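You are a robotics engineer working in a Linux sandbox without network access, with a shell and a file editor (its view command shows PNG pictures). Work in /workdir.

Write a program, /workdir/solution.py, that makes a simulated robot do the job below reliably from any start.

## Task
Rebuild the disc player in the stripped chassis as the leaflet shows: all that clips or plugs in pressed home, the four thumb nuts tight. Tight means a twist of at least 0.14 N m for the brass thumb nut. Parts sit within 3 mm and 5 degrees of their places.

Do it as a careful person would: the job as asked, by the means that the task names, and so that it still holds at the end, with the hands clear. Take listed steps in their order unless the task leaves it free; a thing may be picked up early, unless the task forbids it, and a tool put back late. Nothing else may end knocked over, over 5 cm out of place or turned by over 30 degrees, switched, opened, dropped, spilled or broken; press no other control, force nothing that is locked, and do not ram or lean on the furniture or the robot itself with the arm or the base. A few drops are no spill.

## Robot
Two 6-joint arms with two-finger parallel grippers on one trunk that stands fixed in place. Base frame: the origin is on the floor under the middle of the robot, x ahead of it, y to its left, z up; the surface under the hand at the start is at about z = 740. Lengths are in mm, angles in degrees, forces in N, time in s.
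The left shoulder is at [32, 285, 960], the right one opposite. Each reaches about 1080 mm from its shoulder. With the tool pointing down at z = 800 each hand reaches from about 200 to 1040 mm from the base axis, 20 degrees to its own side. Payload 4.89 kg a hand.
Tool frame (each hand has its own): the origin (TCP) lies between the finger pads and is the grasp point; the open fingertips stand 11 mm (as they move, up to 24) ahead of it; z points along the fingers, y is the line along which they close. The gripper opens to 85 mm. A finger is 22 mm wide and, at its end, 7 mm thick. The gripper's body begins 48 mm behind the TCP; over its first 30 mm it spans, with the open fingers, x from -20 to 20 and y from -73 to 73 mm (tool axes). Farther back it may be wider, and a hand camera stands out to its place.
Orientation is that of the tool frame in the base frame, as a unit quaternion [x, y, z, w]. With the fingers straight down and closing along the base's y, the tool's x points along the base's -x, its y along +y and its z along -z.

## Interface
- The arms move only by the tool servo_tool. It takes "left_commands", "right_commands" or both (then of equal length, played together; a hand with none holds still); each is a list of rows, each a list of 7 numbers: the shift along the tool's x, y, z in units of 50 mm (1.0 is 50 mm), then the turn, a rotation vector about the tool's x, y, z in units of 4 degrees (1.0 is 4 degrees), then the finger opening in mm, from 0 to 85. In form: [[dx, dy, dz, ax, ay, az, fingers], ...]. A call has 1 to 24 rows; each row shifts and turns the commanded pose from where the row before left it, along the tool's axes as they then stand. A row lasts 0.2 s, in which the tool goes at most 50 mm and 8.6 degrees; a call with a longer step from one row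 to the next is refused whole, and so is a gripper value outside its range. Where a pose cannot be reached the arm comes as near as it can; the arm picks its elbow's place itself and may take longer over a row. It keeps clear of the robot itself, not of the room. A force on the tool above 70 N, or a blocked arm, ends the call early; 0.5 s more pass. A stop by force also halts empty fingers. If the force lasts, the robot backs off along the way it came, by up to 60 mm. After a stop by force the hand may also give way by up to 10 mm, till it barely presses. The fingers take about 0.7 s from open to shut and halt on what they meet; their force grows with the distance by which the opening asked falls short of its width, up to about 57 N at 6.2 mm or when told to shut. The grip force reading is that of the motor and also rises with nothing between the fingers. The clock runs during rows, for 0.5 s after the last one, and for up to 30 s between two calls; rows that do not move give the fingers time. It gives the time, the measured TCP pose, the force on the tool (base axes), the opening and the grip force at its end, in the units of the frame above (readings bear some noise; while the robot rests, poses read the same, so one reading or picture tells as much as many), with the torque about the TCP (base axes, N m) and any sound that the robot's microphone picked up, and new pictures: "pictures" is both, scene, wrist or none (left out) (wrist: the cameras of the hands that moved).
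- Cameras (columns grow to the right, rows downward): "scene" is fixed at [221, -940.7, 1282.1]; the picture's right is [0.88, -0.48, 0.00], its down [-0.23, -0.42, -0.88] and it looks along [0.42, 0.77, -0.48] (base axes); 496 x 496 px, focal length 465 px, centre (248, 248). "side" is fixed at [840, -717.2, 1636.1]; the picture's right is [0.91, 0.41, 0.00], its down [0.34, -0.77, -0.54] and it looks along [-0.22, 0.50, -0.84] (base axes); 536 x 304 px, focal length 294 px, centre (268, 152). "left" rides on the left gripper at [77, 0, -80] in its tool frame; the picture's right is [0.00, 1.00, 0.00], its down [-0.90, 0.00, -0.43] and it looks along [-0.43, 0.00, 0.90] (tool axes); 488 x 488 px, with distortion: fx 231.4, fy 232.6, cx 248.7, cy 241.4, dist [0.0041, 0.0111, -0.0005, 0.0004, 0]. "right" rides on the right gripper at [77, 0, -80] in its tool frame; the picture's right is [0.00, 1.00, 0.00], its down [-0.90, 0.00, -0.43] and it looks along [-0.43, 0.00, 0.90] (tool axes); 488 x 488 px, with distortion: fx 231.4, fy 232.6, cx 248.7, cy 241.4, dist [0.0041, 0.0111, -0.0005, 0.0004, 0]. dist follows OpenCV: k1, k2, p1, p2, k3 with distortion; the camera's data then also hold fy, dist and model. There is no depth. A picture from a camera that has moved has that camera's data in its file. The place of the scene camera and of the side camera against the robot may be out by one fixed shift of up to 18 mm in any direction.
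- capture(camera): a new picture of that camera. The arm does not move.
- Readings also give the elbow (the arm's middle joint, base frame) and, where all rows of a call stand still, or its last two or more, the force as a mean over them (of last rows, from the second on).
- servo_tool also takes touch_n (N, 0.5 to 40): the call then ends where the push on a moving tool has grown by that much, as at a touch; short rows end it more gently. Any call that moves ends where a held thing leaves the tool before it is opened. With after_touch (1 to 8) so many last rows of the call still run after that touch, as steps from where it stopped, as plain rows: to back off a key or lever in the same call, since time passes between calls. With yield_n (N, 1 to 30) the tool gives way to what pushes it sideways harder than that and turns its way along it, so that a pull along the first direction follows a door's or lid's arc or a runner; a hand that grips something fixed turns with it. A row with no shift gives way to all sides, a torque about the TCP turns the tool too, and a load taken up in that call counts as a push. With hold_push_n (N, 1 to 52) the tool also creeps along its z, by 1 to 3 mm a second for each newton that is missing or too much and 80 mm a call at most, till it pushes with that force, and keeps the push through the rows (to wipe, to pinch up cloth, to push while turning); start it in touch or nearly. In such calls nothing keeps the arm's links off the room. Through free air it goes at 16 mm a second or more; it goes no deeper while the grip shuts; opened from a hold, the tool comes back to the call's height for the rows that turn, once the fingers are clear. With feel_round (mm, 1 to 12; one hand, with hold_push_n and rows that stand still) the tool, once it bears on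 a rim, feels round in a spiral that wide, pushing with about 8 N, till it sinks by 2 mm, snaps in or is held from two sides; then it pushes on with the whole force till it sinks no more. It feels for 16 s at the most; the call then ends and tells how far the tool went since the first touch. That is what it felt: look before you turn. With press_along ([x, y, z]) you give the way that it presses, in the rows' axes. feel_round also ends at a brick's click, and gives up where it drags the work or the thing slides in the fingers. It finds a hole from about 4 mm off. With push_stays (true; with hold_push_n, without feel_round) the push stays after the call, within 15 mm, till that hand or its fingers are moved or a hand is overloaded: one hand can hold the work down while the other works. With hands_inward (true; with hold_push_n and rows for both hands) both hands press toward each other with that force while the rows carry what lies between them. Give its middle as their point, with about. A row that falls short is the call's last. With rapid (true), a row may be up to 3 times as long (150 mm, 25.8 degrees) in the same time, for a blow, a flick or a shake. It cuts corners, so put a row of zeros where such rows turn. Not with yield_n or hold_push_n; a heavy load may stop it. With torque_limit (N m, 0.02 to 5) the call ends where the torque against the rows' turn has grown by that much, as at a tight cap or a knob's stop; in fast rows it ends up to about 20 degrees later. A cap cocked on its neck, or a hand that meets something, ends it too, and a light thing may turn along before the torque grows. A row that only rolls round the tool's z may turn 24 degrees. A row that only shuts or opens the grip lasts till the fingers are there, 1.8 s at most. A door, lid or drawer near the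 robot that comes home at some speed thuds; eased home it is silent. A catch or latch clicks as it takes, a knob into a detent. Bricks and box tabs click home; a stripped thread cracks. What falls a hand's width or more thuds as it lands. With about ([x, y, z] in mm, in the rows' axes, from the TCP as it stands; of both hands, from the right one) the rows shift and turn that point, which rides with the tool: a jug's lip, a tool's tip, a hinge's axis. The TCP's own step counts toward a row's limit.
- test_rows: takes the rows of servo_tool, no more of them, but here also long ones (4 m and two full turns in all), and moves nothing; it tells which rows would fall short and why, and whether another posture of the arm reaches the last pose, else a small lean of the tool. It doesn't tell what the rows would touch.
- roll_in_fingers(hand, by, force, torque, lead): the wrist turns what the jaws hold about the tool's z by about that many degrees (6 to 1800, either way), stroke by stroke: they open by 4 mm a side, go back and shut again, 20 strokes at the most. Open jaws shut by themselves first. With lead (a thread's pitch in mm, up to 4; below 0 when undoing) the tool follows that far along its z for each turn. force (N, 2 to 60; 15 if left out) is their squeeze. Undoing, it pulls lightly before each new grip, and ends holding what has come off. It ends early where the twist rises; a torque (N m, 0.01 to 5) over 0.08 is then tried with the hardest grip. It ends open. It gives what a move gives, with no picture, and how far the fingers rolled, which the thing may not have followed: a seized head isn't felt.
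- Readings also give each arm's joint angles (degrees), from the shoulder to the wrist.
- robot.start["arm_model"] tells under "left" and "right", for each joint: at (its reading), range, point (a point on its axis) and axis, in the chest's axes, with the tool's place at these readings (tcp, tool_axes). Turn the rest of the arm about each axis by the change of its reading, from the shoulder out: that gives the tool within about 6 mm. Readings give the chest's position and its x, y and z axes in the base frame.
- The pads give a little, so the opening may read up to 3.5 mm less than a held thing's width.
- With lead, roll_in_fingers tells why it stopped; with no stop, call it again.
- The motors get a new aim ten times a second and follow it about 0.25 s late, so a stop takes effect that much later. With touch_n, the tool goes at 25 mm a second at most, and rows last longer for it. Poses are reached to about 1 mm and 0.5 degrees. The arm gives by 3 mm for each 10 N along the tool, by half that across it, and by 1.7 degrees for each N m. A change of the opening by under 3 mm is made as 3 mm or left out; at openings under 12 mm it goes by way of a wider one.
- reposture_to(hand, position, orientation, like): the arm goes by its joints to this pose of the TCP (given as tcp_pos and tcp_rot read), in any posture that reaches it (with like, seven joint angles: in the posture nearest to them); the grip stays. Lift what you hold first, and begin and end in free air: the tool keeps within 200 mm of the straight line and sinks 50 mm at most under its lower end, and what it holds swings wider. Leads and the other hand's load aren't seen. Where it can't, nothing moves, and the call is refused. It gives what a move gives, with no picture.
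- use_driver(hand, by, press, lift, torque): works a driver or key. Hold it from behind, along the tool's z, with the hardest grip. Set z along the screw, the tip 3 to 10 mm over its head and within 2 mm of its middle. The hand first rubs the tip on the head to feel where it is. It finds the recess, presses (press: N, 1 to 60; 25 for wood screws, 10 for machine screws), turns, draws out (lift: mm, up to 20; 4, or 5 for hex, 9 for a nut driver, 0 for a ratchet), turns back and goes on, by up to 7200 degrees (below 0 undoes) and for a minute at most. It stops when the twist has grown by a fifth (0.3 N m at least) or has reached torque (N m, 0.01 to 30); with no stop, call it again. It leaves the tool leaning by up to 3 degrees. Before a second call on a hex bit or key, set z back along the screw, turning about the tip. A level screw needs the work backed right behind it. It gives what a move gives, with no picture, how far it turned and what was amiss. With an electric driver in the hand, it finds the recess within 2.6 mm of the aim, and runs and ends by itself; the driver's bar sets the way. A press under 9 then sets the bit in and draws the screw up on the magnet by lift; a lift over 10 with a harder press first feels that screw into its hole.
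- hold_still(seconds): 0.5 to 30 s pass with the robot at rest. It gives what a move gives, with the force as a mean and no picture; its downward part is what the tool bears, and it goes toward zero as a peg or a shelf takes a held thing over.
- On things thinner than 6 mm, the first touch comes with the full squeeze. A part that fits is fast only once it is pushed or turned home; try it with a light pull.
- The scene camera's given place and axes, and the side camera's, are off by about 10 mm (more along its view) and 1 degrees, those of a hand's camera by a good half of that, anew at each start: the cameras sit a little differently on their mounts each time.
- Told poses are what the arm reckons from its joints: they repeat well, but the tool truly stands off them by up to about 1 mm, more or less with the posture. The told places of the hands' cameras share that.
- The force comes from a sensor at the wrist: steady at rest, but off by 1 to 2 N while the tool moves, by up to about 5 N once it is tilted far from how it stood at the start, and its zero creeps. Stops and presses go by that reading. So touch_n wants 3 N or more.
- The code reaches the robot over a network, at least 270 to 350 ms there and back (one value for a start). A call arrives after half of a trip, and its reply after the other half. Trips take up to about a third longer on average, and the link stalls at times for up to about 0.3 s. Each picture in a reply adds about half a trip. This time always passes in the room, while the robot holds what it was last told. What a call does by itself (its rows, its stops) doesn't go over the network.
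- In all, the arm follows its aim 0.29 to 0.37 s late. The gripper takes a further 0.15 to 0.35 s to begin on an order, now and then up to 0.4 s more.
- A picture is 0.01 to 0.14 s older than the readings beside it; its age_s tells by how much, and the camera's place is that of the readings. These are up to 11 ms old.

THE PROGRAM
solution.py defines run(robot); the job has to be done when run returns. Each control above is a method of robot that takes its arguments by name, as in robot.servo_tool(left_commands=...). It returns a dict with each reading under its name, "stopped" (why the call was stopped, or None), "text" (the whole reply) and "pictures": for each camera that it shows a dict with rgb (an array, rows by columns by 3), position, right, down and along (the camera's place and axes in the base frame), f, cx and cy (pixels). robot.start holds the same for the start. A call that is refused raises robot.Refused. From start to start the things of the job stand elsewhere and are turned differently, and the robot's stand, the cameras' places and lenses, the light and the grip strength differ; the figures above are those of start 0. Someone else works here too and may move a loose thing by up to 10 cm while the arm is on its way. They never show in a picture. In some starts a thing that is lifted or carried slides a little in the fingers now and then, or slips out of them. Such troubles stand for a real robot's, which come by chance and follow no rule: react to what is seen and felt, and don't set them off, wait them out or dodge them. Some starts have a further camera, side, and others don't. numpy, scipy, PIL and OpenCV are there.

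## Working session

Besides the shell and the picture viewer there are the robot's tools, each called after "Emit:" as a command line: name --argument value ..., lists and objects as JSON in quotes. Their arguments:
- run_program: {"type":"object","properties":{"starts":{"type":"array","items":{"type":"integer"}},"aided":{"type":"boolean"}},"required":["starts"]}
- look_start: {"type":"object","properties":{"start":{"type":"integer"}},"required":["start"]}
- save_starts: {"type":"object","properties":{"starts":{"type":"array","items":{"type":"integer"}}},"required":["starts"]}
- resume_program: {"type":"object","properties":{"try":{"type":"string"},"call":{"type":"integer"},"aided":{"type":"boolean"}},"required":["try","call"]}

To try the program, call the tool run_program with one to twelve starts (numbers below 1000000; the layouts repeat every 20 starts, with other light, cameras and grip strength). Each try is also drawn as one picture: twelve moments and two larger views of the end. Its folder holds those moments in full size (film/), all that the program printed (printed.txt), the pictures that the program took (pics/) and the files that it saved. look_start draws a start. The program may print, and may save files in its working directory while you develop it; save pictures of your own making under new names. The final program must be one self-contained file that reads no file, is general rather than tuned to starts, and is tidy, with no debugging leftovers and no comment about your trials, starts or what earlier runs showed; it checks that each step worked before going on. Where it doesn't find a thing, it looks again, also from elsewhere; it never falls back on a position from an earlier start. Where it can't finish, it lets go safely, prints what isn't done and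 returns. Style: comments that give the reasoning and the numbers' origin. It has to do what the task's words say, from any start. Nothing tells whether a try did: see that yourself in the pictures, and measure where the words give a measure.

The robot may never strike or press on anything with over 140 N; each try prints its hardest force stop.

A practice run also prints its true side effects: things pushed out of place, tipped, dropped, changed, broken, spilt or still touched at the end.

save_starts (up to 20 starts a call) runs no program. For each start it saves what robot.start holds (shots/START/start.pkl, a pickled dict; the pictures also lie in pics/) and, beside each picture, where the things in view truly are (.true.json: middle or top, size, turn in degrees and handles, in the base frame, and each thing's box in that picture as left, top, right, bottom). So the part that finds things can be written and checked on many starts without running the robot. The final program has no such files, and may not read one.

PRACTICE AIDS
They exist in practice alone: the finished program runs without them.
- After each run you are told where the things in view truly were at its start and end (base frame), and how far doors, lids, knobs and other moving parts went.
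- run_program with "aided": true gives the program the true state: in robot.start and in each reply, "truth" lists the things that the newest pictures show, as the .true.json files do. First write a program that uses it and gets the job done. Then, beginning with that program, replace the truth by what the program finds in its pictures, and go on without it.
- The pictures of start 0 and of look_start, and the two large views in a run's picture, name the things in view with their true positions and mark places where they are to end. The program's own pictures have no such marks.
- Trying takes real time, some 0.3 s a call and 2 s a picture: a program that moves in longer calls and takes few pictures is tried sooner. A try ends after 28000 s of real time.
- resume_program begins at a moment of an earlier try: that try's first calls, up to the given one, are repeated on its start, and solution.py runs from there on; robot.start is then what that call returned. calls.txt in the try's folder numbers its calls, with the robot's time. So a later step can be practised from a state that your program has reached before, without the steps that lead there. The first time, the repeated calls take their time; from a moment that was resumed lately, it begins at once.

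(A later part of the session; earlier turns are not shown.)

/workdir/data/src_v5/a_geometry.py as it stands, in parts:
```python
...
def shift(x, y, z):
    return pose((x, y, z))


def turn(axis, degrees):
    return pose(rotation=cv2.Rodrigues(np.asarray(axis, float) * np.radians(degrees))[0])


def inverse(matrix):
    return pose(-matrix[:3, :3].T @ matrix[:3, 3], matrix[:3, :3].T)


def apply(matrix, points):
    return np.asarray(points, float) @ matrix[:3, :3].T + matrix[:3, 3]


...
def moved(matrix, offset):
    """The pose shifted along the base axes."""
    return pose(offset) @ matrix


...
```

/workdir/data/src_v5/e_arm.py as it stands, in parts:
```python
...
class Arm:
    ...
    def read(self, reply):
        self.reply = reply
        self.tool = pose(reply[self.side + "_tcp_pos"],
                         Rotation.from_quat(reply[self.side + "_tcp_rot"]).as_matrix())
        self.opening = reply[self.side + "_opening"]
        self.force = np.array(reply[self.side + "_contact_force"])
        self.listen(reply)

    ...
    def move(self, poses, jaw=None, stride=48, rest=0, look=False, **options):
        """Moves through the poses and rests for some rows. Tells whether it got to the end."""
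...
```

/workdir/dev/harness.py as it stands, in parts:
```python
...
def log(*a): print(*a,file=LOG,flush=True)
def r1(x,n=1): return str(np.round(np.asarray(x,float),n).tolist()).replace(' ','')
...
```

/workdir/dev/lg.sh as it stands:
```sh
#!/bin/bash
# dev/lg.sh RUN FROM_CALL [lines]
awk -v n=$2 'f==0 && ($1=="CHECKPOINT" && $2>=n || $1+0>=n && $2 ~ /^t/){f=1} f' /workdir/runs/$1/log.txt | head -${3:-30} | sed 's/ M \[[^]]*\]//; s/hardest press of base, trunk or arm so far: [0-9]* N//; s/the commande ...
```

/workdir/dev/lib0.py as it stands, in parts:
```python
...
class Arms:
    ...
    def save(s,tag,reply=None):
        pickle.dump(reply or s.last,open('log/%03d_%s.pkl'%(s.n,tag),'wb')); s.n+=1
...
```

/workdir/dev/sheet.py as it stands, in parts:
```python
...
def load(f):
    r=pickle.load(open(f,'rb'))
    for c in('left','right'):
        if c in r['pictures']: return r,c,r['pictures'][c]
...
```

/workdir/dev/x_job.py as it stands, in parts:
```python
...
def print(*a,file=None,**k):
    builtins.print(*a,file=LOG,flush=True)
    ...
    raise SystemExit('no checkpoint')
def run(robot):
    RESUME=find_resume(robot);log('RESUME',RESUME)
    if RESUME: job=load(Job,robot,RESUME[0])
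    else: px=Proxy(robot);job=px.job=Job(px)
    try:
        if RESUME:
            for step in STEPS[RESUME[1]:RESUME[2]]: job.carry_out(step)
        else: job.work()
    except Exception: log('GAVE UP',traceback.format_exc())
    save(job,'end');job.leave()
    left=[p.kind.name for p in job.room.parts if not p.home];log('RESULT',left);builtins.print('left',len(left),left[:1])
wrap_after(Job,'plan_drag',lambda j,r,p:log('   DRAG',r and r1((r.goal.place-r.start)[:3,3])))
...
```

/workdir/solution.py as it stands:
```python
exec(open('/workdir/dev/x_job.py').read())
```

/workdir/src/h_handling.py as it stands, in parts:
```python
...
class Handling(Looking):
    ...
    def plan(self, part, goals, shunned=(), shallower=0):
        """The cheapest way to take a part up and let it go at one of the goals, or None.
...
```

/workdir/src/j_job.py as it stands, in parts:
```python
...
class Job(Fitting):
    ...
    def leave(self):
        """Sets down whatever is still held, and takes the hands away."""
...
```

```bash
cd /workdir && cat > dev/slips.py <<'EOF'
import glob,re,sys
for f in sorted(glob.glob(f'/workdir/runs/{sys.argv[1]}/log.txt')):
    L=open(f).read().split('\n')
    for i,l in enumerate(L):
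        if 'left the tool' in l:
            p=next(x for x in L[i::-1] if x.startswith('PLAN'));n=next((x for x in L[i:] if 'seen True' in x),'')
            t0=next(x for x in L[i::-1] if "3r j0  @" in x).split()[1]
            print(f.split('/')[3][-8:].replace('start',''),re.sub(r'[\d.]+ (left|right) open \S+ grip','',p[5:].split(' from')[0]),'dt',int(l.split()[1][1:])-int(t0[1:]),'at',l.split('@ ')[1].split()[0],'->',n[13:].split(' truth')[0])
EOF
python3 dev/slips.py '03[0-9]*'
```

```text
_60 display  2 -> mat dt 7 at [8.8,-386.6,96.2] -> [7.2,-390.4,4.6] z[0.5,0.9,0.0]
_61 thumb nut  0 -> seat dt 5 at [76.8,-200.6,109.7] -> [83.8,-239.5,6.5] z[0.0,0.0,1.0]
_62 tuner  0 -> seat dt 5 at [28.3,-182.6,134.7] -> [65.3,-214.3,5.8] z[0.3,-1.0,0.0]
_70 fuse  0 -> seat dt 7 at [-6.2,156.3,107.8] -> 
_78 thumb nut  0 -> seat dt 6 at [18.2,-233.4,112.2] -> [16.6,-275.7,6.4] z[0.0,0.0,1.0]
_68 mains board  1 -> seat dt 4 at [92.0,262.6,114.3] -> [105.1,289.5,13.2] z[-0.0,-0.0,1.0]
_68 fuse  2 -> seat dt 6 at [41.0,173.9,109.0] -> [61.1,228.0,3.0] z[-0.0,-0.0,1.0]
_68 thumb nut  0 -> seat dt 2 at [63.4,-401.8,53.2] -> [62.8,-402.0,6.3] z[0.0,-0.0,1.0]
_68 thumb nut  0 -> seat dt 2 at [62.4,-401.6,49.4] -> [62.3,-402.2,6.3] z[0.0,-0.0,1.0]
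_71 display  1 -> seat dt 6 at [165.4,-334.9,178.1] -> [213.1,-367.9,3.7] z[-0.3,1.0,0.0]
_76 tuner  2 -> mat dt 3 at [80.4,-278.8,44.1] -> [81.7,-286.9,5.8] z[-0.0,1.0,-0.0]
_76 tuner  0 -> seat dt 2 at [82.3,-312.3,74.6] -> [88.9,-312.4,18.1] z[0.0,0.0,1.0]
_85 tuner  0 -> seat dt 5 at [28.8,-180.1,134.3] -> [61.8,-207.8,8.6] z[0.0,-0.0,1.0]
_98 decoder board  1 -> seat dt 4 at [-67.8,-243.6,117.4] -> [-73.2,-256.9,13.7] z[-0.0,-0.0,1.0]
105 tuner  0 -> seat dt 4 at [65.0,-262.3,133.0] -> [83.5,-295.7,7.6] z[0.0,1.0,-0.1]
105 clamp bridge  8 -> seat dt 7 at [7.2,7.7,111.9] -> [2.5,-23.6,41.0] z[-0.0,-0.0,1.0]
107 display  1 -> seat dt 5 at [10.5,-347.0,152.3] -> [-6.7,-408.0,5.6] z[0.5,0.9,-0.0]
110 decoder board  6 -> seat dt 0 at [-27.8,-257.6,117.4] -> [-46.8,-265.8,13.9] z[0.0,0.0,1.0]
110 thumb nut  0 -> seat dt 2 at [-132.5,-431.7,41.3] -> [-123.7,-431.4,0.3] z[-0.4,-0.1,0.9]
110 display  2 -> mat dt 7 at [-72.0,-280.4,108.5] -> [-39.5,-283.8,4.8] z[-0.3,1.0,-0.0]
111 thumb nut  0 -> seat dt 4 at [23.4,-385.3,109.5] -> [110.3,-258.3,6.3] z[-0.0,-0.0,1.0]
111 display  1 -> seat dt 8 at [51.0,-203.6,174.6] -> [220.0,-234.1,3.6] z[0.3,0.9,-0.0]
```

```bash
cd /workdir && cat >> dev/x_job.py <<'EOF'
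if os.path.exists('/workdir/dev/patch.py'): exec(open('/workdir/dev/patch.py').read())
EOF
cat > dev/patch.py <<'EOF'
_lu=Job.line_up;ONCE=[1]
def lu(self,step,plan):
    s=_lu(self,step,plan)
    if ONCE[0] and step.name=='display':
        ONCE[0]=0;s=moved(s,-6*X);plan.arm.move([moved(plan.arm.aim,-6*X)])
    return s
Job.line_up=lu
EOF
echo 1 > dev/resume.txt
```

```text
(no output)
```

Emit:
resume_program --try "036_start108" --call 419 --aided true

```text
start 108: the program ran to its end; ended at 1823 s after 47 calls; force stops 0; side effects: none; picture: runs/037_start108/film.png
truly, at the start (base frame, mm): stripped player chassis middle [627.0, 25.0, 777.0], turned -90.0 degrees; mains switch block middle [672.0, 474.0, 760.0], turned -103.0 degrees; blue rubber damper middle [455.0, 313.0, 746.0], turned -128.0 degrees; blue rubber damper middle [560.0, 464.0, 754.0], turned 103.0 degrees; blue rubber damper middle [809.0, 442.0, 754.0], turned -58.0 degrees; blue rubber damper middle [797.0, 363.0, 754.0], turned -121.0 degrees; black disc drive middle [597.0, 310.0, 764.0], turned -90.0 degrees; blue display board middle [745.0, -383.0, 753.0], turned 82.0 degrees; black front panel middle [784.0, 65.0, 771.0], turned -90.0 degrees; brown mains board middle [734.0, 315.0, 762.0], turned 0.0 degrees; green decoder board middle [600.0, -237.0, 762.0], turned -90.0 degrees; white ceramic fuse middle [844.0, 388.0, 743.0], turned -100.0 degrees; finned cooler middle [714.0, -213.0, 758.0], turned -90.0 degrees; tuner module middle [728.0, -309.0, 754.0], turned 151.0 degrees; brass thumb nut middle [561.0, -326.0, 754.0], turned 167.0 degrees; brass thumb nut middle [658.0, -425.0, 749.0], turned 179.0 degrees
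truly, at the end (base frame, mm): stripped player chassis middle [624.0, 25.0, 777.0], turned -90.0 degrees; mains switch block middle [717.0, 162.0, 791.0], turned -90.0 degrees; blue rubber damper middle [688.0, -23.0, 769.0], turned -127.0 degrees; blue rubber damper middle [575.0, -23.0, 769.0], turned 86.0 degrees; blue rubber damper middle [576.0, 89.0, 769.0], turned -149.0 degrees; black disc drive middle [632.0, 33.0, 791.0], turned -90.0 degrees; blue display board middle [549.0, -91.0, 781.0], turned -90.0 degrees; black front panel middle [784.0, 65.0, 771.0], turned -90.0 degrees; brown mains board middle [633.0, 163.0, 785.0], turned -90.0 degrees; green decoder board middle [638.0, -103.0, 785.0], turned -90.0 degrees; white ceramic fuse middle [593.0, 163.0, 782.0], turned 90.0 degrees; finned cooler middle [597.0, -101.0, 786.0], turned -90.0 degrees; tuner module middle [645.0, -134.0, 790.0], turned -90.0 degrees; brass thumb nut middle [687.0, -23.0, 788.0], turned -179.0 degrees; brass thumb nut middle [575.0, -23.0, 788.0], turned -43.0 degrees; brass thumb nut middle [688.0, 89.0, 788.0], turned 98.0 degrees
left 1 ['front panel']
```

```bash
cd /workdir; grep -v "^  [0-9]\|fit#" runs/037_start108/log.txt | cut -c1-150; grep "PANEL\|panel" runs/036_start108/log.txt | head -3;  W=170 dev/lg.sh 036_start108 440 40 | grep "^  [0-9]" | head -12
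```

```text
RESUME ('/workdir/runs/036_start108/ck419.pkl', 16, 17)
CHECKPOINT 419 step 16 display real 2092 cpu 1
PLAN display 4.3 right open 83.6 grip 1 -> seat from [117.6,-408.2,4.2] z[-1.0,0.1,-0.0]
   seen True [118.5,-408.1,4.6] z[-1.0,0.1,0.0] truth-belief [-0.4,0.3,1.1]
     off seat hover [0.4,-0.0,24.6] [-0.1,-1.9,0.0]
     off seat sunk True [-1.5,-1.5,13.9] [6.6,-0.5,7.9]
display: it stands beside its seat
   look_round ['[-84.3,-114.0,33.6] z[0.0,0.0,1.0]']
PLAN display 1.4 right open 21.4 grip 0 -> seat from [-84.3,-114.0,33.6] z[0.0,0.0,1.0]
   seen True [-84.4,-113.8,33.0] z[0.0,-0.0,1.0] truth-belief [0.7,0.1,0.8]
     off seat hover [0.1,-0.3,22.5] [-0.0,-0.0,-0.3]
     off seat sunk True [0.2,-0.0,0.1] [0.1,-0.0,-0.3]
   seated 0.4 truth-belief [-0.4,-0.5,0.8]
CHECKPOINT 465 end real 2294 cpu 8
RESULT ['front panel']
    front panel ('[156.9,38.3,24.7]', 'tilt', 2) False
CHECKPOINT 440 step 17 front panel real 2532 cpu 83
PLAN front panel 1.3 right open 22 grip 0 -> seat from [156.9,38.3,24.7] z[-0.0,-0.0,1.0]
  447 t1751 r 3r j22  @ [156.7,39.9,79.0] F [0.2,0.0,0.7] o 21.6 0.0 
  448 t1753 r 5r j22 {'touch_n': 6} @ [157.5,39.1,55.0] F [-0.1,-0.2,0.7] o 21.6 0.1 
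  449 t1755 r 3r j0  @ [157.8,39.1,53.7] F [0.5,0.1,0.8] o 10.0 50.9 
  450 t1757 r 5r j0 {'touch_n': 25} @ [157.8,39.6,73.8] F [0.3,-0.2,-1.3] o 10.0 50.3 
  452 t1763 r 3r j0 {'touch_n': 12} @ [-92.2,-0.5,127.2] F [0.3,0.2,-0.3] o 10.0 51.4 
  453 t1765 r 3r j0 {'touch_n': 6} @ [-92.3,-0.3,115.9] F [0.2,0.4,-0.1] o 10.0 50.9 
  458 t1772 r 7r j0 {'touch_n': 5} @ [-92.6,-2.5,114.3] F [0.2,-0.1,-0.4] o 10.0 50.8 
  459 t1775 r 16r j0 {'touch_n': 4} @ [-92.7,2.2,113.8] F [0.0,-0.7,-0.8] o 10.0 51.0 r11 TOUCH
  465 t1787 r 20r j0 {'touch_n': 5} @ [-92.8,-0.5,68.9] F [-0.5,0.8,0.5] o 10.0 50.8 r20 TOUCH
  466 t1789 r 4r j0 {'hold_push_n': 10} @ [-92.6,-0.5,68.9] F [-1.6,-1.3,7.9] o 10.0 50.6 
  467 t1791 r 2r j14  @ [-92.7,-0.5,68.9] F [-0.1,-0.4,0.6] o 14.0 0.0 
  469 t1796 r 12r j85  @ [-125.1,-109.1,124.2] F [0.3,-0.2,0.2] o 84.8 0.1 
```

```bash
cd /workdir && rm dev/patch.py; cat > dev/end.py <<'EOF'
# python dev/end.py PATTERN: last truth-belief at each seat, flagged when over 2.5 mm
import glob,re,sys
for f in sorted(glob.glob(f'/workdir/runs/{sys.argv[1]}/log.txt')):
    L=open(f).read().split('\n');print(f.split('/')[3],*[l for l in L if l.startswith('TRUE')])
EOF
python3 - <<'EOF'
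s=open('/workdir/dev/x_job.py').read()
s=s.replace("    save(job,'end');job.leave()\n","    save(job,'end');job.leave();verdict(job)\n")
s=s.replace("def run(robot):","""REL={'mains switch block':[(92.5,138,791)],'brown mains board':[(8,138,785)],'green decoder board':[(15,-128,785)],'white ceramic fuse':[(-32,138,782)],'tuner module':[(23,-159,790)],'finned cooler':[(-26,-126,786)],'black disc drive':[(8,8,791)],'grey clamp bridge':[(8,8,806)],'blue display board':[(-74,-116,781)],'black front panel':[(-91,0,786)],'brass thumb nut':[(*s,788) for s in STUDS],'blue rubber damper':[(*s,769) for s in STUDS]}
def verdict(job):
    if not job.robot.last: return
    T=[]
    for c in ('scene','left','right'): T+=job.robot.capture(camera=c).get('truth') or []
    ch=next((t for t in T if 'chassis' in t['name']),None)
    if not ch: return
    yaw=next((v for k,v in ch.items() if 'yaw' in k or 'turn' in k),-90)+90;F=inverse(shift(*ch['centre'][:2],0)@turn(Z,yaw));out={}
    for t in T:
        if t['name'] in REL and 'centre' in t:
            e=min((apply(F,t['centre'])-r for r in REL[t['name']]),key=np.linalg.norm)
            if np.linalg.norm(e)>1.6: out[t['name']]=r1(e)
    log('TRUE',out,'unseen',[n for n in REL if not any(t['name']==n for t in T)])
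def run(robot):""")
open('/workdir/dev/x_job.py','w').write(s)
EOF
python3 -c "
import json,glob
print(json.load(open(glob.glob('/workdir/shots/*/pics/*scene.true.json')[0])).__repr__()[:400])"
```

```text
{'time_s': 0.0, 'things': [{'name': 'stripped player chassis', 'centre': [627.0, -25.0, 777.0], 'size': [361.0, 200.0, 59.0], 'yaw': -90.0, 'tilt': 0, 'foot_top_z': [748.0, 807.0], 'box': [117, 180, 286, 317]}, {'name': 'mains switch block', 'centre': [848.0, 428.0, 754.0], 'size': [38.0, 28.0, 28.0], 'yaw': -69.0, 'tilt': 0, 'foot_top_z': [740.0, 768.0], 'box': [217, 147, 228, 161]}, {'name': 'bl
```

Emit:
run_program --starts '[114,115,116,117,118,119,120,121,122,123,124,125]' --aided true

```text
start 114: the program ran to its end; ended at 1982 s after 529 calls; force stops 0; side effects: none; picture: runs/038_start114/film.png
truly, at the start (base frame, mm): stripped player chassis middle [627.0, 75.0, 777.0], turned -90.0 degrees; mains switch block middle [690.0, 528.0, 759.0], turned 42.0 degrees; blue rubber damper middle [350.0, 252.0, 746.0], turned -22.0 degrees; blue rubber damper middle [550.0, 502.0, 754.0], turned -13.0 degrees; blue rubber damper middle [691.0, 396.0, 754.0], turned -155.0 degrees; blue rubber damper middle [805.0, 315.0, 754.0], turned 92.0 degrees; black disc drive middle [551.0, 360.0, 764.0], turned 7.0 degrees; blue display board middle [754.0, -327.0, 753.0], turned -119.0 degrees; black front panel middle [784.0, 115.0, 771.0], turned -90.0 degrees; brown mains board middle [819.0, 473.0, 762.0], turned 77.0 degrees; green decoder board middle [600.0, -187.0, 762.0], turned -90.0 degrees; white ceramic fuse middle [643.0, 420.0, 751.0], turned 87.0 degrees; finned cooler middle [747.0, -163.0, 758.0], turned 7.0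 degrees; tuner module middle [619.0, -258.0, 754.0], turned -23.0 degrees; brass thumb nut middle [532.0, -271.0, 754.0], turned -104.0 degrees; brass thumb nut middle [540.0, -321.0, 754.0], turned 12.0 degrees
truly, at the end (base frame, mm): stripped player chassis middle [626.0, 75.0, 777.0], turned -90.0 degrees; mains switch block middle [718.0, 213.0, 791.0], turned -90.0 degrees; blue rubber damper middle [690.0, 28.0, 769.0], turned -23.0 degrees; black disc drive middle [634.0, 83.0, 791.0], turned -90.0 degrees; blue display board middle [551.0, -41.0, 781.0], turned -90.0 degrees; black front panel middle [535.0, 75.0, 786.0], turned -90.0 degrees; brown mains board middle [634.0, 213.0, 785.0], turned -90.0 degrees; green decoder board middle [641.0, -53.0, 785.0], turned -90.0 degrees; white ceramic fuse middle [594.0, 214.0, 782.0], turned 90.0 degrees; finned cooler middle [600.0, -51.0, 786.0], turned -90.0 degrees; tuner module middle [648.0, -84.0, 790.0], turned -90.0 degrees; brass thumb nut middle [690.0, 139.0, 788.0], turned -91.0 degrees; brass thumb nut middle [578.0, 139.0, 788.0], turned 28.0 degrees; brass thumb nut middle [690.0, 27.0, 788.0], turned 33.0 degrees; brass thumb nut middle [578.0, 27.0, 788.0], turned 151.0 degrees; grey clamp bridge middle [634.0, 83.0, 806.0], turned 90.0 degrees
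left 0 []

start 115: the program ran to its end; ended at 1706 s after 431 calls; force stops 0; side effects: none; picture: runs/038_start115/film.png
truly, at the start (base frame, mm): stripped player chassis middle [577.0, 25.0, 777.0], turned -90.0 degrees; mains switch block middle [716.0, 417.0, 762.0], turned -90.0 degrees; blue rubber damper middle [557.0, 456.0, 754.0], turned 74.0 degrees; blue rubber damper middle [374.0, 314.0, 746.0], turned 81.0 degrees; blue rubber damper middle [626.0, 406.0, 754.0], turned 36.0 degrees; blue rubber damper middle [769.0, 427.0, 754.0], turned 140.0 degrees; black disc drive middle [547.0, 310.0, 764.0], turned -90.0 degrees; blue display board middle [726.0, -347.0, 766.0], turned -90.0 degrees; black front panel middle [734.0, 65.0, 771.0], turned -90.0 degrees; brown mains board middle [684.0, 315.0, 762.0], turned 0.0 degrees; green decoder board middle [550.0, -237.0, 762.0], turned -90.0 degrees; white ceramic fuse middle [621.0, 449.0, 751.0], turned 63.0 degrees; finned cooler middle [679.0, -365.0, 758.0], turned -54.0 degrees; tuner module middle [679.0, -268.0, 755.0], turned 82.0 degrees; brass thumb nut middle [491.0, -333.0, 754.0], turned 5.0 degrees; brass thumb nut middle [484.0, -367.0, 754.0], turned 80.0 degrees
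truly, at the end (base frame, mm): stripped player chassis middle [576.0, 25.0, 777.0], turned -90.0 degrees; mains switch block middle [668.0, 163.0, 791.0], turned -90.0 degrees; blue rubber damper middle [640.0, -24.0, 769.0], turned 68.0 degrees; blue rubber damper middle [528.0, 89.0, 769.0], turned 50.0 degrees; blue rubber damper middle [640.0, 89.0, 769.0], turned 22.0 degrees; blue rubber damper middle [528.0, -23.0, 769.0], turned 124.0 degrees; black disc drive middle [584.0, 33.0, 791.0], turned -90.0 degrees; blue display board middle [501.0, -91.0, 781.0], turned -90.0 degrees; black front panel middle [485.0, 25.0, 786.0], turned -90.0 degrees; brown mains board middle [584.0, 163.0, 785.0], turned -90.0 degrees; green decoder board middle [591.0, -103.0, 785.0], turned -90.0 degrees; finned cooler middle [550.0, -101.0, 786.0], turned 90.0 degrees; tuner module middle [598.0, -134.0, 790.0], turned -90.0 degrees; brass thumb nut middle [528.0, -23.0, 788.0], turned -123.0 degrees; brass thumb nut middle [528.0, 89.0, 788.0], turned 154.0 degrees; brass thumb nut middle [640.0, -23.0, 788.0], turned 150.0 degrees
left 0 []

start 116: the program ran to its end; ended at 1805 s after 456 calls; force stops 0; side effects: none; picture: runs/038_start116/film.png
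truly, at the start (base frame, mm): stripped player chassis middle [677.0, 75.0, 777.0], turned -90.0 degrees; mains switch block middle [860.0, 472.0, 762.0], turned 165.0 degrees; blue rubber damper middle [491.0, 455.0, 746.0], turned -53.0 degrees; blue rubber damper middle [512.0, 346.0, 746.0], turned -90.0 degrees; blue rubber damper middle [785.0, 467.0, 754.0], turned -73.0 degrees; blue rubber damper middle [694.0, 508.0, 754.0], turned 145.0 degrees; black disc drive middle [647.0, 360.0, 764.0], turned -90.0 degrees; blue display board middle [826.0, -297.0, 766.0], turned -90.0 degrees; black front panel middle [834.0, 115.0, 771.0], turned -90.0 degrees; brown mains board middle [784.0, 365.0, 762.0], turned 0.0 degrees; green decoder board middle [650.0, -187.0, 762.0], turned -90.0 degrees; white ceramic fuse middle [896.0, 290.0, 743.0], turned -142.0 degrees; finned cooler middle [767.0, -292.0, 758.0], turned -120.0 degrees; tuner module middle [787.0, -179.0, 754.0], turned 102.0 degrees; brass thumb nut middle [706.0, -261.0, 754.0], turned 2.0 degrees; brass thumb nut middle [554.0, -319.0, 749.0], turned 160.0 degrees
truly, at the end (base frame, mm): stripped player chassis middle [676.0, 75.0, 777.0], turned -90.0 degrees; mains switch block middle [769.0, 213.0, 791.0], turned -90.0 degrees; blue rubber damper middle [740.0, 27.0, 769.0], turned 130.0 degrees; black disc drive middle [684.0, 84.0, 791.0], turned -90.0 degrees; blue display board middle [602.0, -40.0, 781.0], turned -90.0 degrees; black front panel middle [585.0, 75.0, 786.0], turned -90.0 degrees; brown mains board middle [685.0, 213.0, 785.0], turned -90.0 degrees; green decoder board middle [691.0, -53.0, 785.0], turned -90.0 degrees; white ceramic fuse middle [645.0, 214.0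, 782.0], turned -90.0 degrees; finned cooler middle [650.0, -51.0, 786.0], turned 90.0 degrees; tuner module middle [699.0, -84.0, 790.0], turned -90.0 degrees; brass thumb nut middle [740.0, 139.0, 788.0], turned 21.0 degrees; brass thumb nut middle [628.0, 27.0, 788.0], turned 124.0 degrees; brass thumb nut middle [628.0, 139.0, 788.0], turned 138.0 degrees; brass thumb nut middle [740.0, 27.0, 788.0], turned 21.0 degrees; grey clamp bridge middle [684.0, 84.0, 806.0], turned 90.0 degrees
left 0 []

start 117: the program ran to its end; ended at 1719 s after 445 calls; force stops 0; side effects: none; picture: runs/038_start117/film.png
truly, at the start (base frame, mm): stripped player chassis middle [577.0, 25.0, 777.0], turned -90.0 degrees; mains switch block middle [792.0, 448.0, 759.0], turned 57.0 degrees; blue rubber damper middle [329.0, 339.0, 746.0], turned 28.0 degrees; blue rubber damper middle [565.0, 481.0, 747.0], turned 168.0 degrees; blue rubber damper middle [791.0, 328.0, 746.0], turned -11.0 degrees; blue rubber damper middle [639.0, 451.0, 754.0], turned 60.0 degrees; black disc drive middle [547.0, 310.0, 764.0], turned -90.0 degrees; blue display board middle [763.0, -354.0, 753.0], turned 13.0 degrees; black front panel middle [734.0, 65.0, 771.0], turned -90.0 degrees; brown mains board middle [684.0, 315.0, 762.0], turned 0.0 degrees; green decoder board middle [550.0, -237.0, 762.0], turned -90.0 degrees; white ceramic fuse middle [765.0, 261.0, 751.0], turned 87.0 degrees; finned cooler middle [661.0, -228.0, 758.0], turned 34.0 degrees; tuner module middle [583.0, -335.0, 754.0], turned 98.0 degrees; brass thumb nut middle [524.0, -324.0, 754.0], turned 93.0 degrees; brass thumb nut middle [608.0, -386.0, 754.0], turned 174.0 degrees
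truly, at the end (base frame, mm): stripped player chassis middle [576.0, 25.0, 777.0], turned -90.0 degrees; mains switch block middle [668.0, 164.0, 791.0], turned -90.0 degrees; blue rubber damper middle [641.0, -22.0, 769.0], turned 14.0 degrees; blue rubber damper middle [529.0, -23.0, 769.0], turned 143.0 degrees; blue rubber damper middle [528.0, 88.0, 769.0], turned -42.0 degrees; blue rubber damper middle [640.0, 90.0, 769.0], turned 45.0 degrees; black disc drive middle [585.0, 33.0, 791.0], turned -90.0 degrees; blue display board middle [503.0, -91.0, 781.0], turned -90.0 degrees; black front panel middle [486.0, 24.0, 786.0], turned -90.0 degrees; brown mains board middle [583.0, 163.0, 785.0], turned -90.0 degrees; green decoder board middle [592.0, -103.0, 785.0], turned -89.0 degrees; white ceramic fuse middle [543.0, 163.0, 782.0], turned 90.0 degrees; finned cooler middle [551.0, -101.0, 786.0], turned 90.0 degrees; tuner module middle [600.0, -134.0, 790.0], turned -89.0 degrees; brass thumb nut middle [640.0, 90.0, 788.0], turned 112.0 degrees; brass thumb nut middle [640.0, -22.0, 788.0], turned -153.0 degrees
left 0 []

start 118: the program ran to its end; ended at 1788 s after 470 calls; force stops 0; side effects: none; picture: runs/038_start118/film.png
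truly, at the start (base frame, mm): stripped player chassis middle [627.0, -25.0, 777.0], turned -90.0 degrees; mains switch block middle [846.0, 357.0, 759.0], turned -48.0 degrees; blue rubber damper middle [449.0, 173.0, 746.0], turned 16.0 degrees; blue rubber damper middle [458.0, 367.0, 746.0], turned 30.0 degrees; blue rubber damper middle [636.0, 406.0, 754.0], turned 125.0 degrees; blue rubber damper middle [693.0, 423.0, 749.0], turned 173.0 degrees; black disc drive middle [597.0, 260.0, 764.0], turned -90.0 degrees; blue display board middle [816.0, -419.0, 753.0], turned 125.0 degrees; black front panel middle [784.0, 15.0, 771.0], turned -90.0 degrees; brown mains board middle [734.0, 265.0, 762.0], turned 0.0 degrees; green decoder board middle [547.0, -277.0, 762.0], turned 83.0 degrees; white ceramic fuse middle [680.0, 401.0, 751.0], turned 177.0 degrees; finned cooler middle [708.0, -390.0, 758.0], turned -150.0 degrees; tuner module middle [642.0, -374.0, 754.0], turned -146.0 degrees; brass thumb nut middle [558.0, -402.0, 754.0], turned -127.0 degrees; brass thumb nut middle [661.0, -477.0, 749.0], turned -175.0 degrees
truly, at the end (base frame, mm): stripped player chassis middle [625.0, -25.0, 777.0], turned -90.0 degrees; mains switch block middle [717.0, 114.0, 791.0], turned -90.0 degrees; blue rubber damper middle [688.0, 39.0, 769.0], turned 29.0 degrees; blue rubber damper middle [576.0, 39.0, 769.0], turned -13.0 degrees; blue rubber damper middle [689.0, -73.0, 769.0], turned 113.0 degrees; blue rubber damper middle [577.0, -73.0, 769.0], turned 68.0 degrees; black disc drive middle [633.0, -17.0, 791.0], turned -90.0 degrees; blue display board middle [551.0, -142.0, 781.0], turned -90.0 degrees; black front panel middle [534.0, -26.0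, 786.0], turned -90.0 degrees; brown mains board middle [632.0, 113.0, 785.0], turned -90.0 degrees; green decoder board middle [641.0, -153.0, 785.0], turned -90.0 degrees; white ceramic fuse middle [592.0, 112.0, 782.0], turned 90.0 degrees; finned cooler middle [600.0, -151.0, 786.0], turned -90.0 degrees; tuner module middle [648.0, -184.0, 790.0], turned -90.0 degrees; brass thumb nut middle [688.0, 39.0, 788.0], turned -94.0 degrees; brass thumb nut middle [577.0, -74.0, 788.0], turned 138.0 degrees
left 0 []

start 119: the program ran to its end; ended at 1666 s after 426 calls; force stops 0; side effects: none; picture: runs/038_start119/film.png
truly, at the start (base frame, mm): stripped player chassis middle [677.0, 75.0, 777.0], turned -90.0 degrees; mains switch block middle [788.0, 507.0, 762.0], turned 142.0 degrees; blue rubber damper middle [537.0, 546.0, 746.0], turned -109.0 degrees; blue rubber damper middle [512.0, 388.0, 746.0], turned 121.0 degrees; blue rubber damper middle [723.0, 491.0, 754.0], turned 116.0 degrees; blue rubber damper middle [865.0, 468.0, 754.0], turned -66.0 degrees; black disc drive middle [647.0, 360.0, 764.0], turned -90.0 degrees; blue display board middle [788.0, -319.0, 753.0], turned 32.0 degrees; black front panel middle [834.0, 115.0, 771.0], turned -90.0 degrees; brown mains board middle [784.0, 365.0, 762.0], turned 0.0 degrees; green decoder board middle [650.0, -187.0, 762.0], turned -90.0 degrees; white ceramic fuse middle [845.0, 455.0, 751.0], turned -96.0 degrees; finned cooler middle [768.0, -203.0, 758.0], turned -35.0 degrees; tuner module middle [693.0, -304.0, 754.0], turned -136.0 degrees; brass thumb nut middle [611.0, -279.0, 754.0], turned 138.0 degrees; brass thumb nut middle [554.0, -371.0, 746.0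], turned -95.0 degrees
truly, at the end (base frame, mm): stripped player chassis middle [678.0, 75.0, 777.0], turned -90.0 degrees; mains switch block middle [771.0, 212.0, 791.0], turned -90.0 degrees; blue rubber damper middle [629.0, 27.0, 769.0], turned -142.0 degrees; blue rubber damper middle [742.0, 139.0, 769.0], turned 111.0 degrees; blue rubber damper middle [742.0, 27.0, 769.0], turned 103.0 degrees; blue rubber damper middle [630.0, 139.0, 769.0], turned -79.0 degrees; black disc drive middle [686.0, 83.0, 791.0], turned -90.0 degrees; blue display board middle [603.0, -41.0, 781.0], turned -90.0 degrees; black front panel middle [587.0, 76.0, 786.0], turned -90.0 degrees; brown mains board middle [686.0, 213.0, 785.0], turned -91.0 degrees; green decoder board middle [692.0, -53.0, 785.0], turned -90.0 degrees; white ceramic fuse middle [646.0, 213.0, 782.0], turned -91.0 degrees; finned cooler middle [651.0, -51.0, 786.0], turned -90.0 degrees; tuner module middle [700.0, -84.0, 790.0], turned -90.0 degrees; brass thumb nut middle [742.0, 27.0, 788.0], turned 154.0 degrees; brass thumb nut middle [630.0, 27.0, 788.0], turned -177.0 degrees
left 0 []

start 120: the program ran to its end; ended at 1821 s after 490 calls; force stops 0; side effects: none; picture: runs/038_start120/film.png
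truly, at the start (base frame, mm): stripped player chassis middle [577.0, -75.0, 777.0], turned -90.0 degrees; mains switch block middle [701.0, 339.0, 762.0], turned 76.0 degrees; blue rubber damper middle [298.0, 323.0, 746.0], turned 168.0 degrees; blue rubber damper middle [307.0, 283.0, 746.0], turned -122.0 degrees; blue rubber damper middle [760.0, 185.0, 754.0], turned -33.0 degrees; blue rubber damper middle [603.0, 374.0, 747.0], turned -180.0 degrees; black disc drive middle [516.0, 212.0, 764.0], turned -17.0 degrees; blue display board middle [794.0, -505.0, 751.0], turned -58.0 degrees; black front panel middle [734.0, -35.0, 771.0], turned -90.0 degrees; brown mains board middle [684.0, 215.0, 762.0], turned 0.0 degrees; green decoder board middle [550.0, -337.0, 762.0], turned -90.0 degrees; white ceramic fuse middle [808.0, 297.0, 743.0], turned -143.0 degrees; finned cooler middle [669.0, -324.0, 758.0], turned 25.0 degrees; tuner module middle [655.0, -438.0, 754.0], turned 167.0 degrees; brass thumb nut middle [515.0, -410.0, 754.0], turned -179.0 degrees; brass thumb nut middle [609.0, -477.0, 754.0], turned 46.0 degrees
truly, at the end (base frame, mm): stripped player chassis middle [576.0, -76.0, 777.0], turned -90.0 degrees; mains switch block middle [668.0, 63.0, 791.0], turned -90.0 degrees; blue rubber damper middle [528.0, -11.0, 769.0], turned 127.0 degrees; blue rubber damper middle [640.0, -11.0, 769.0], turned -121.0 degrees; black disc drive middle [583.0, -67.0, 791.0], turned -90.0 degrees; blue display board middle [501.0, -192.0, 781.0], turned -90.0 degrees; black front panel middle [484.0, -76.0, 786.0], turned -90.0 degrees; brown mains board middle [584.0, 62.0, 785.0], turned -90.0 degrees; green decoder board middle [591.0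, -204.0, 785.0], turned -90.0 degrees; white ceramic fuse middle [544.0, 63.0, 782.0], turned -90.0 degrees; finned cooler middle [550.0, -201.0, 786.0], turned 90.0 degrees; tuner module middle [598.0, -235.0, 790.0], turned -90.0 degrees; brass thumb nut middle [640.0, -12.0, 788.0], turned -148.0 degrees; brass thumb nut middle [640.0, -124.0, 788.0], turned 82.0 degrees; brass thumb nut middle [528.0, -124.0, 788.0], turned 79.0 degrees; brass thumb nut middle [528.0, -12.0, 788.0], turned 124.0 degrees
left 0 []

start 121: the program ran to its end; ended at 1713 s after 434 calls; force stops 0; side effects: none; picture: runs/038_start121/film.png
truly, at the start (base frame, mm): stripped player chassis middle [577.0, -75.0, 777.0], turned -90.0 degrees; mains switch block middle [632.0, 361.0, 762.0], turned -71.0 degrees; blue rubber damper middle [452.0, 259.0, 746.0], turned -50.0 degrees; blue rubber damper middle [398.0, 132.0, 746.0], turned -67.0 degrees; blue rubber damper middle [666.0, 304.0, 754.0], turned 152.0 degrees; blue rubber damper middle [767.0, 148.0, 754.0], turned 8.0 degrees; black disc drive middle [547.0, 210.0, 764.0], turned -90.0 degrees; blue display board middle [779.0, -505.0, 753.0], turned 41.0 degrees; black front panel middle [734.0, -35.0, 771.0], turned -90.0 degrees; brown mains board middle [684.0, 215.0, 762.0], turned 0.0 degrees; green decoder board middle [488.0, -325.0, 762.0], turned -98.0 degrees; white ceramic fuse middle [800.0, 209.0, 743.0], turned -44.0 degrees; finned cooler middle [618.0, -325.0, 758.0], turned -149.0 degrees; tuner module middle [612.0, -388.0, 754.0], turned -110.0 degrees; brass thumb nut middle [667.0, -418.0, 754.0], turned 92.0 degrees; brass thumb nut middle [642.0, -467.0, 754.0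], turned -116.0 degrees
truly, at the end (base frame, mm): stripped player chassis middle [575.0, -74.0, 777.0], turned -90.0 degrees; mains switch block middle [667.0, 64.0, 791.0], turned -90.0 degrees; blue rubber damper middle [528.0, -122.0, 769.0], turned 174.0 degrees; blue rubber damper middle [639.0, -122.0, 769.0], turned -53.0 degrees; blue rubber damper middle [639.0, -10.0, 769.0], turned 161.0 degrees; blue rubber damper middle [527.0, -10.0, 769.0], turned -20.0 degrees; black disc drive middle [583.0, -66.0, 791.0], turned -90.0 degrees; blue display board middle [501.0, -190.0, 781.0], turned -90.0 degrees; black front panel middle [484.0, -74.0, 786.0], turned -90.0 degrees; brown mains board middle [582.0, 64.0, 785.0], turned -90.0 degrees; green decoder board middle [590.0, -202.0, 785.0], turned -90.0 degrees; white ceramic fuse middle [542.0, 63.0, 782.0], turned 90.0 degrees; finned cooler middle [549.0, -200.0, 786.0], turned -90.0 degrees; tuner module middle [598.0, -233.0, 790.0], turned -90.0 degrees; brass thumb nut middle [527.0, -10.0, 788.0], turned 160.0 degrees; brass thumb nut middle [639.0, -122.0, 788.0], turned -86.0 degrees
left 0 []

start 122: the program ran to its end; ended at 1696 s after 418 calls; force stops 0; side effects: none; picture: runs/038_start122/film.png
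truly, at the start (base frame, mm): stripped player chassis middle [577.0, -25.0, 777.0], turned -90.0 degrees; mains switch block middle [662.0, 372.0, 762.0], turned 135.0 degrees; blue rubber damper middle [368.0, 222.0, 746.0], turned -154.0 degrees; blue rubber damper middle [420.0, 217.0, 746.0], turned -82.0 degrees; blue rubber damper middle [718.0, 353.0, 754.0], turned 6.0 degrees; blue rubber damper middle [743.0, 318.0, 754.0], turned -123.0 degrees; black disc drive middle [547.0, 260.0, 764.0], turned -90.0 degrees; blue display board middle [757.0, -455.0, 753.0], turned 54.0 degrees; black front panel middle [734.0, 15.0, 771.0], turned -90.0 degrees; brown mains board middle [684.0, 265.0, 762.0], turned 0.0 degrees; green decoder board middle [492.0, -270.0, 762.0], turned 85.0 degrees; white ceramic fuse middle [726.0, 407.0, 751.0], turned 62.0 degrees; finned cooler middle [672.0, -294.0, 758.0], turned 11.0 degrees; tuner module middle [673.0, -386.0, 754.0], turned 85.0 degrees; brass thumb nut middle [598.0, -360.0, 754.0], turned -17.0 degrees; brass thumb nut middle [415.0, -423.0, 746.0], turned -17.0 degrees
truly, at the end (base frame, mm): stripped player chassis middle [576.0, -25.0, 777.0], turned -90.0 degrees; mains switch block middle [668.0, 113.0, 791.0], turned -90.0 degrees; blue rubber damper middle [640.0, 40.0, 769.0], turned -139.0 degrees; blue rubber damper middle [528.0, 39.0, 769.0], turned -151.0 degrees; black disc drive middle [584.0, -17.0, 791.0], turned -90.0 degrees; blue display board middle [502.0, -140.0, 781.0], turned -90.0 degrees; black front panel middle [485.0, -24.0, 786.0], turned -90.0 degrees; brown mains board middle [584.0, 113.0, 785.0], turned -90.0 degrees; green decoder board middle [591.0, -153.0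, 785.0], turned -90.0 degrees; white ceramic fuse middle [544.0, 114.0, 782.0], turned 90.0 degrees; finned cooler middle [550.0, -151.0, 786.0], turned 90.0 degrees; tuner module middle [599.0, -184.0, 790.0], turned -90.0 degrees; brass thumb nut middle [640.0, -73.0, 788.0], turned 1.0 degrees; brass thumb nut middle [528.0, 39.0, 788.0], turned 24.0 degrees; brass thumb nut middle [528.0, -73.0, 788.0], turned -78.0 degrees; brass thumb nut middle [640.0, 39.0, 788.0], turned 179.0 degrees
left 0 []

start 123: the program ran to its end; ended at 1767 s after 450 calls; force stops 0; side effects: none; picture: runs/038_start123/film.png
truly, at the start (base frame, mm): stripped player chassis middle [627.0, -25.0, 777.0], turned -90.0 degrees; mains switch block middle [848.0, 428.0, 754.0], turned -69.0 degrees; blue rubber damper middle [606.0, 384.0, 754.0], turned -70.0 degrees; blue rubber damper middle [468.0, 242.0, 746.0], turned -103.0 degrees; blue rubber damper middle [676.0, 429.0, 747.0], turned 50.0 degrees; black disc drive middle [597.0, 260.0, 764.0], turned -90.0 degrees; blue display board middle [804.0, -407.0, 753.0], turned -16.0 degrees; black front panel middle [784.0, 15.0, 771.0], turned -90.0 degrees; brown mains board middle [734.0, 265.0, 762.0], turned 0.0 degrees; green decoder board middle [600.0, -287.0, 762.0], turned -90.0 degrees; white ceramic fuse middle [802.0, 318.0, 751.0], turned -2.0 degrees; finned cooler middle [709.0, -287.0, 758.0], turned 93.0 degrees; tuner module middle [718.0, -364.0, 754.0], turned -45.0 degrees; brass thumb nut middle [588.0, -412.0, 754.0], turned 66.0 degrees; brass thumb nut middle [537.0, -462.0, 754.0], turned 78.0 degrees; brass thumb nut middle [651.0, -379.0, 754.0], turned -100.0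 degrees
truly, at the end (base frame, mm): stripped player chassis middle [626.0, -25.0, 777.0], turned -90.0 degrees; mains switch block middle [718.0, 113.0, 791.0], turned -90.0 degrees; black disc drive middle [634.0, -17.0, 791.0], turned -90.0 degrees; blue display board middle [552.0, -141.0, 781.0], turned -90.0 degrees; black front panel middle [535.0, -26.0, 786.0], turned -90.0 degrees; brown mains board middle [634.0, 113.0, 785.0], turned -90.0 degrees; green decoder board middle [641.0, -153.0, 785.0], turned -90.0 degrees; finned cooler middle [600.0, -151.0, 786.0], turned 90.0 degrees; tuner module middle [649.0, -184.0, 790.0], turned -90.0 degrees; brass thumb nut middle [690.0, 39.0, 788.0], turned -58.0 degrees; brass thumb nut middle [578.0, 39.0, 788.0], turned 109.0 degrees; brass thumb nut middle [690.0, -73.0, 788.0], turned -65.0 degrees; brass thumb nut middle [578.0, -73.0, 788.0], turned 27.0 degrees; grey clamp bridge middle [634.0, -17.0, 806.0], turned -90.0 degrees; blue cloth middle [613.0, -586.0, 761.0], its own corners [[743.0, -634.0, 741.0], [698.0, -559.0, 741.0], [549.0, -523.0, 741.0], [482.0, -666.0, 762.0]], 28% lying open
left 0 []

start 124: the program ran to its end; ended at 1872 s after 479 calls; force stops 0; side effects: none; picture: runs/038_start124/film.png
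truly, at the start (base frame, mm): stripped player chassis middle [627.0, -75.0, 777.0], turned -90.0 degrees; mains switch block middle [817.0, 376.0, 758.0], turned -179.0 degrees; blue rubber damper middle [437.0, 115.0, 746.0], turned 61.0 degrees; blue rubber damper middle [522.0, 374.0, 747.0], turned 180.0 degrees; blue rubber damper middle [668.0, 354.0, 754.0], turned -12.0 degrees; blue rubber damper middle [730.0, 373.0, 749.0], turned 19.0 degrees; black disc drive middle [597.0, 210.0, 764.0], turned -90.0 degrees; blue display board middle [701.0, -489.0, 753.0], turned 131.0 degrees; black front panel middle [784.0, -35.0, 771.0], turned -90.0 degrees; brown mains board middle [734.0, 215.0, 762.0], turned 0.0 degrees; green decoder board middle [600.0, -337.0, 762.0], turned -90.0 degrees; white ceramic fuse middle [735.0, 325.0, 751.0], turned -82.0 degrees; finned cooler middle [714.0, -313.0, 758.0], turned -90.0 degrees; tuner module middle [748.0, -405.0, 754.0], turned 95.0 degrees; brass thumb nut middle [550.0, -425.0, 754.0], turned -90.0 degrees; brass thumb nut middle [466.0, -499.0, 746.0], turned -83.0 degrees
truly, at the end (base frame, mm): stripped player chassis middle [627.0, -74.0, 777.0], turned -90.0 degrees; mains switch block middle [720.0, 63.0, 791.0], turned -90.0 degrees; blue rubber damper middle [579.0, -10.0, 769.0], turned -172.0 degrees; blue rubber damper middle [691.0, -11.0, 769.0], turned -15.0 degrees; blue rubber damper middle [579.0, -122.0, 769.0], turned 54.0 degrees; black disc drive middle [634.0, -66.0, 791.0], turned -90.0 degrees; blue display board middle [552.0, -189.0, 781.0], turned -90.0 degrees; black front panel middle [536.0, -74.0, 786.0], turned -90.0 degrees; brown mains board middle [635.0, 64.0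, 785.0], turned -90.0 degrees; green decoder board middle [642.0, -202.0, 785.0], turned -90.0 degrees; white ceramic fuse middle [595.0, 63.0, 782.0], turned -90.0 degrees; finned cooler middle [601.0, -200.0, 786.0], turned -90.0 degrees; tuner module middle [649.0, -233.0, 790.0], turned -90.0 degrees; brass thumb nut middle [691.0, -10.0, 788.0], turned -61.0 degrees; brass thumb nut middle [579.0, -122.0, 788.0], turned -103.0 degrees; brass thumb nut middle [691.0, -122.0, 788.0], turned 56.0 degrees
left 0 []

start 125: the program ran to its end; ended at 1701 s after 437 calls; force stops 1, the hardest at 70 N; side effects: none; picture: runs/038_start125/film.png
truly, at the start (base frame, mm): stripped player chassis middle [677.0, -25.0, 777.0], turned -90.0 degrees; mains switch block middle [811.0, 396.0, 762.0], turned 12.0 degrees; blue rubber damper middle [510.0, 154.0, 746.0], turned 10.0 degrees; blue rubber damper middle [443.0, 153.0, 746.0], turned 120.0 degrees; blue rubber damper middle [724.0, 414.0, 754.0], turned -33.0 degrees; blue rubber damper middle [876.0, 207.0, 754.0], turned 105.0 degrees; black disc drive middle [647.0, 260.0, 764.0], turned -90.0 degrees; blue display board middle [875.0, -456.0, 753.0], turned -143.0 degrees; black front panel middle [834.0, 15.0, 771.0], turned -90.0 degrees; brown mains board middle [784.0, 265.0, 762.0], turned 0.0 degrees; green decoder board middle [650.0, -287.0, 762.0], turned -90.0 degrees; white ceramic fuse middle [848.0, 310.0, 751.0], turned -4.0 degrees; finned cooler middle [764.0, -263.0, 758.0], turned -90.0 degrees; tuner module middle [570.0, -383.0, 754.0], turned 162.0 degrees; brass thumb nut middle [772.0, -387.0, 754.0], turned -68.0 degrees; brass thumb nut middle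 [706.0, -459.0, 754.0], turned 120.0 degrees
truly, at the end (base frame, mm): stripped player chassis middle [676.0, -25.0, 777.0], turned -90.0 degrees; mains switch block middle [769.0, 113.0, 791.0], turned -90.0 degrees; black disc drive middle [684.0, -17.0, 791.0], turned -90.0 degrees; blue display board middle [602.0, -140.0, 781.0], turned -90.0 degrees; black front panel middle [585.0, -25.0, 786.0], turned -90.0 degrees; brown mains board middle [684.0, 113.0, 785.0], turned -90.0 degrees; green decoder board middle [691.0, -153.0, 785.0], turned -90.0 degrees; finned cooler middle [650.0, -151.0, 786.0], turned -90.0 degrees; tuner module middle [699.0, -184.0, 790.0], turned -90.0 degrees; brass thumb nut middle [628.0, -73.0, 788.0], turned -98.0 degrees; brass thumb nut middle [740.0, 39.0, 788.0], turned 151.0 degrees; brass thumb nut middle [628.0, 39.0, 788.0], turned -6.0 degrees; brass thumb nut middle [740.0, -73.0, 788.0], turned 6.0 degrees; grey clamp bridge middle [684.0, -17.0, 806.0], turned -90.0 degrees; blue cloth middle [663.0, -586.0, 761.0], its own corners [[793.0, -634.0, 741.0], [747.0, -559.0, 741.0], [599.0, -523.0, 741.0], [532.0, -666.0, 762.0]], 28% lying open
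left 0 []
```

```bash
cd /workdir && cp -r src data/src_v6 && python3 dev/sm.py $(ls runs | grep ^038) | cut -c1-260; python3 dev/end.py '038*'
```

```text
038_start114 real 2815 cpu 138 | 1main@47:l1s>[it slipped out of the finger]>NONE>NONE>l0s 2swit@169:l2m>l0s 4tune@222:r1h>r0s RESULT []
038_start115 real 2572 cpu 83 | 4tune@101:r6m>r1h>r0s 5cool@147:r0s>[it is not where it was]>r0s 17fron@380:r0s>[it slipped out of the finger]>l0s RESULT []
038_start116 real 2643 cpu 104 | 3fuse@95:lNoned>l2s 4tune@126:r1h>r0s 5cool@168:r0s>[it is not where it was]>r0s 14thum@354:r2m>r0s RESULT []
038_start117 real 2567 cpu 76 | 4tune@116:r1h>r0s 9damp@232:l5m>l7m>l0s RESULT []
038_start118 real 2610 cpu 93 | 4tune@127:r1h>r0s 9damp@243:l7m>l0s 14thum@356:r3m>[it slipped out of the finger]>r3m>r0s RESULT []
038_start119 real 2437 cpu 76 | 4tune@113:r1h>r0s RESULT []
038_start120 real 2647 cpu 86 | 4tune@115:r1h>r0s 7damp@193:l0s>replan>l0s 8damp@214:l3s>[it did not go home]>l0s 9damp@235:l8m>replan>l8m>l7m>l0s 10driv@284:l2s>[it did not go home]>l4s 16disp@425:r2m>r1s RESULT []
038_start121 real 2516 cpu 79 | 3fuse@86:l5m>l0s 4tune@120:r1h>r0s 14thum@317:r3m>r0s RESULT []
038_start122 real 2431 cpu 73 | 4tune@114:r1h>r0s RESULT []
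038_start123 real 2643 cpu 83 | 1main@57:l1s>[it is not where it was]>l0s 4tune@124:r1h>r0s 9damp@233:l14-0.7m>l7m>l0s RESULT []
038_start124 real 2646 cpu 84 | 2swit@76:l6m>l0s 4tune@127:r1h>r0s 8damp@215:l8m>l7m>l0s 9damp@260:l6m>l7m>l0s RESULT []
038_start125 real 2530 cpu 81 | 0deco@30:r6s>[it slipped out of the finger]>r8s 4tune@142:r1h>r0s 16disp@374:r2m>r1s RESULT []
038_start114 TRUE {} unseen []
038_start115 TRUE {} unseen ['grey clamp bridge']
038_start116 TRUE {} unseen []
038_start117 TRUE {} unseen ['grey clamp bridge']
038_start118 TRUE {} unseen ['grey clamp bridge']
038_start119 TRUE {} unseen ['grey clamp bridge']
038_start120 TRUE {} unseen ['grey clamp bridge']
038_start121 TRUE {} unseen ['grey clamp bridge']
038_start122 TRUE {} unseen ['grey clamp bridge']
038_start123 TRUE {} unseen []
038_start124 TRUE {} unseen ['grey clamp bridge']
038_start125 TRUE {} unseen []
```

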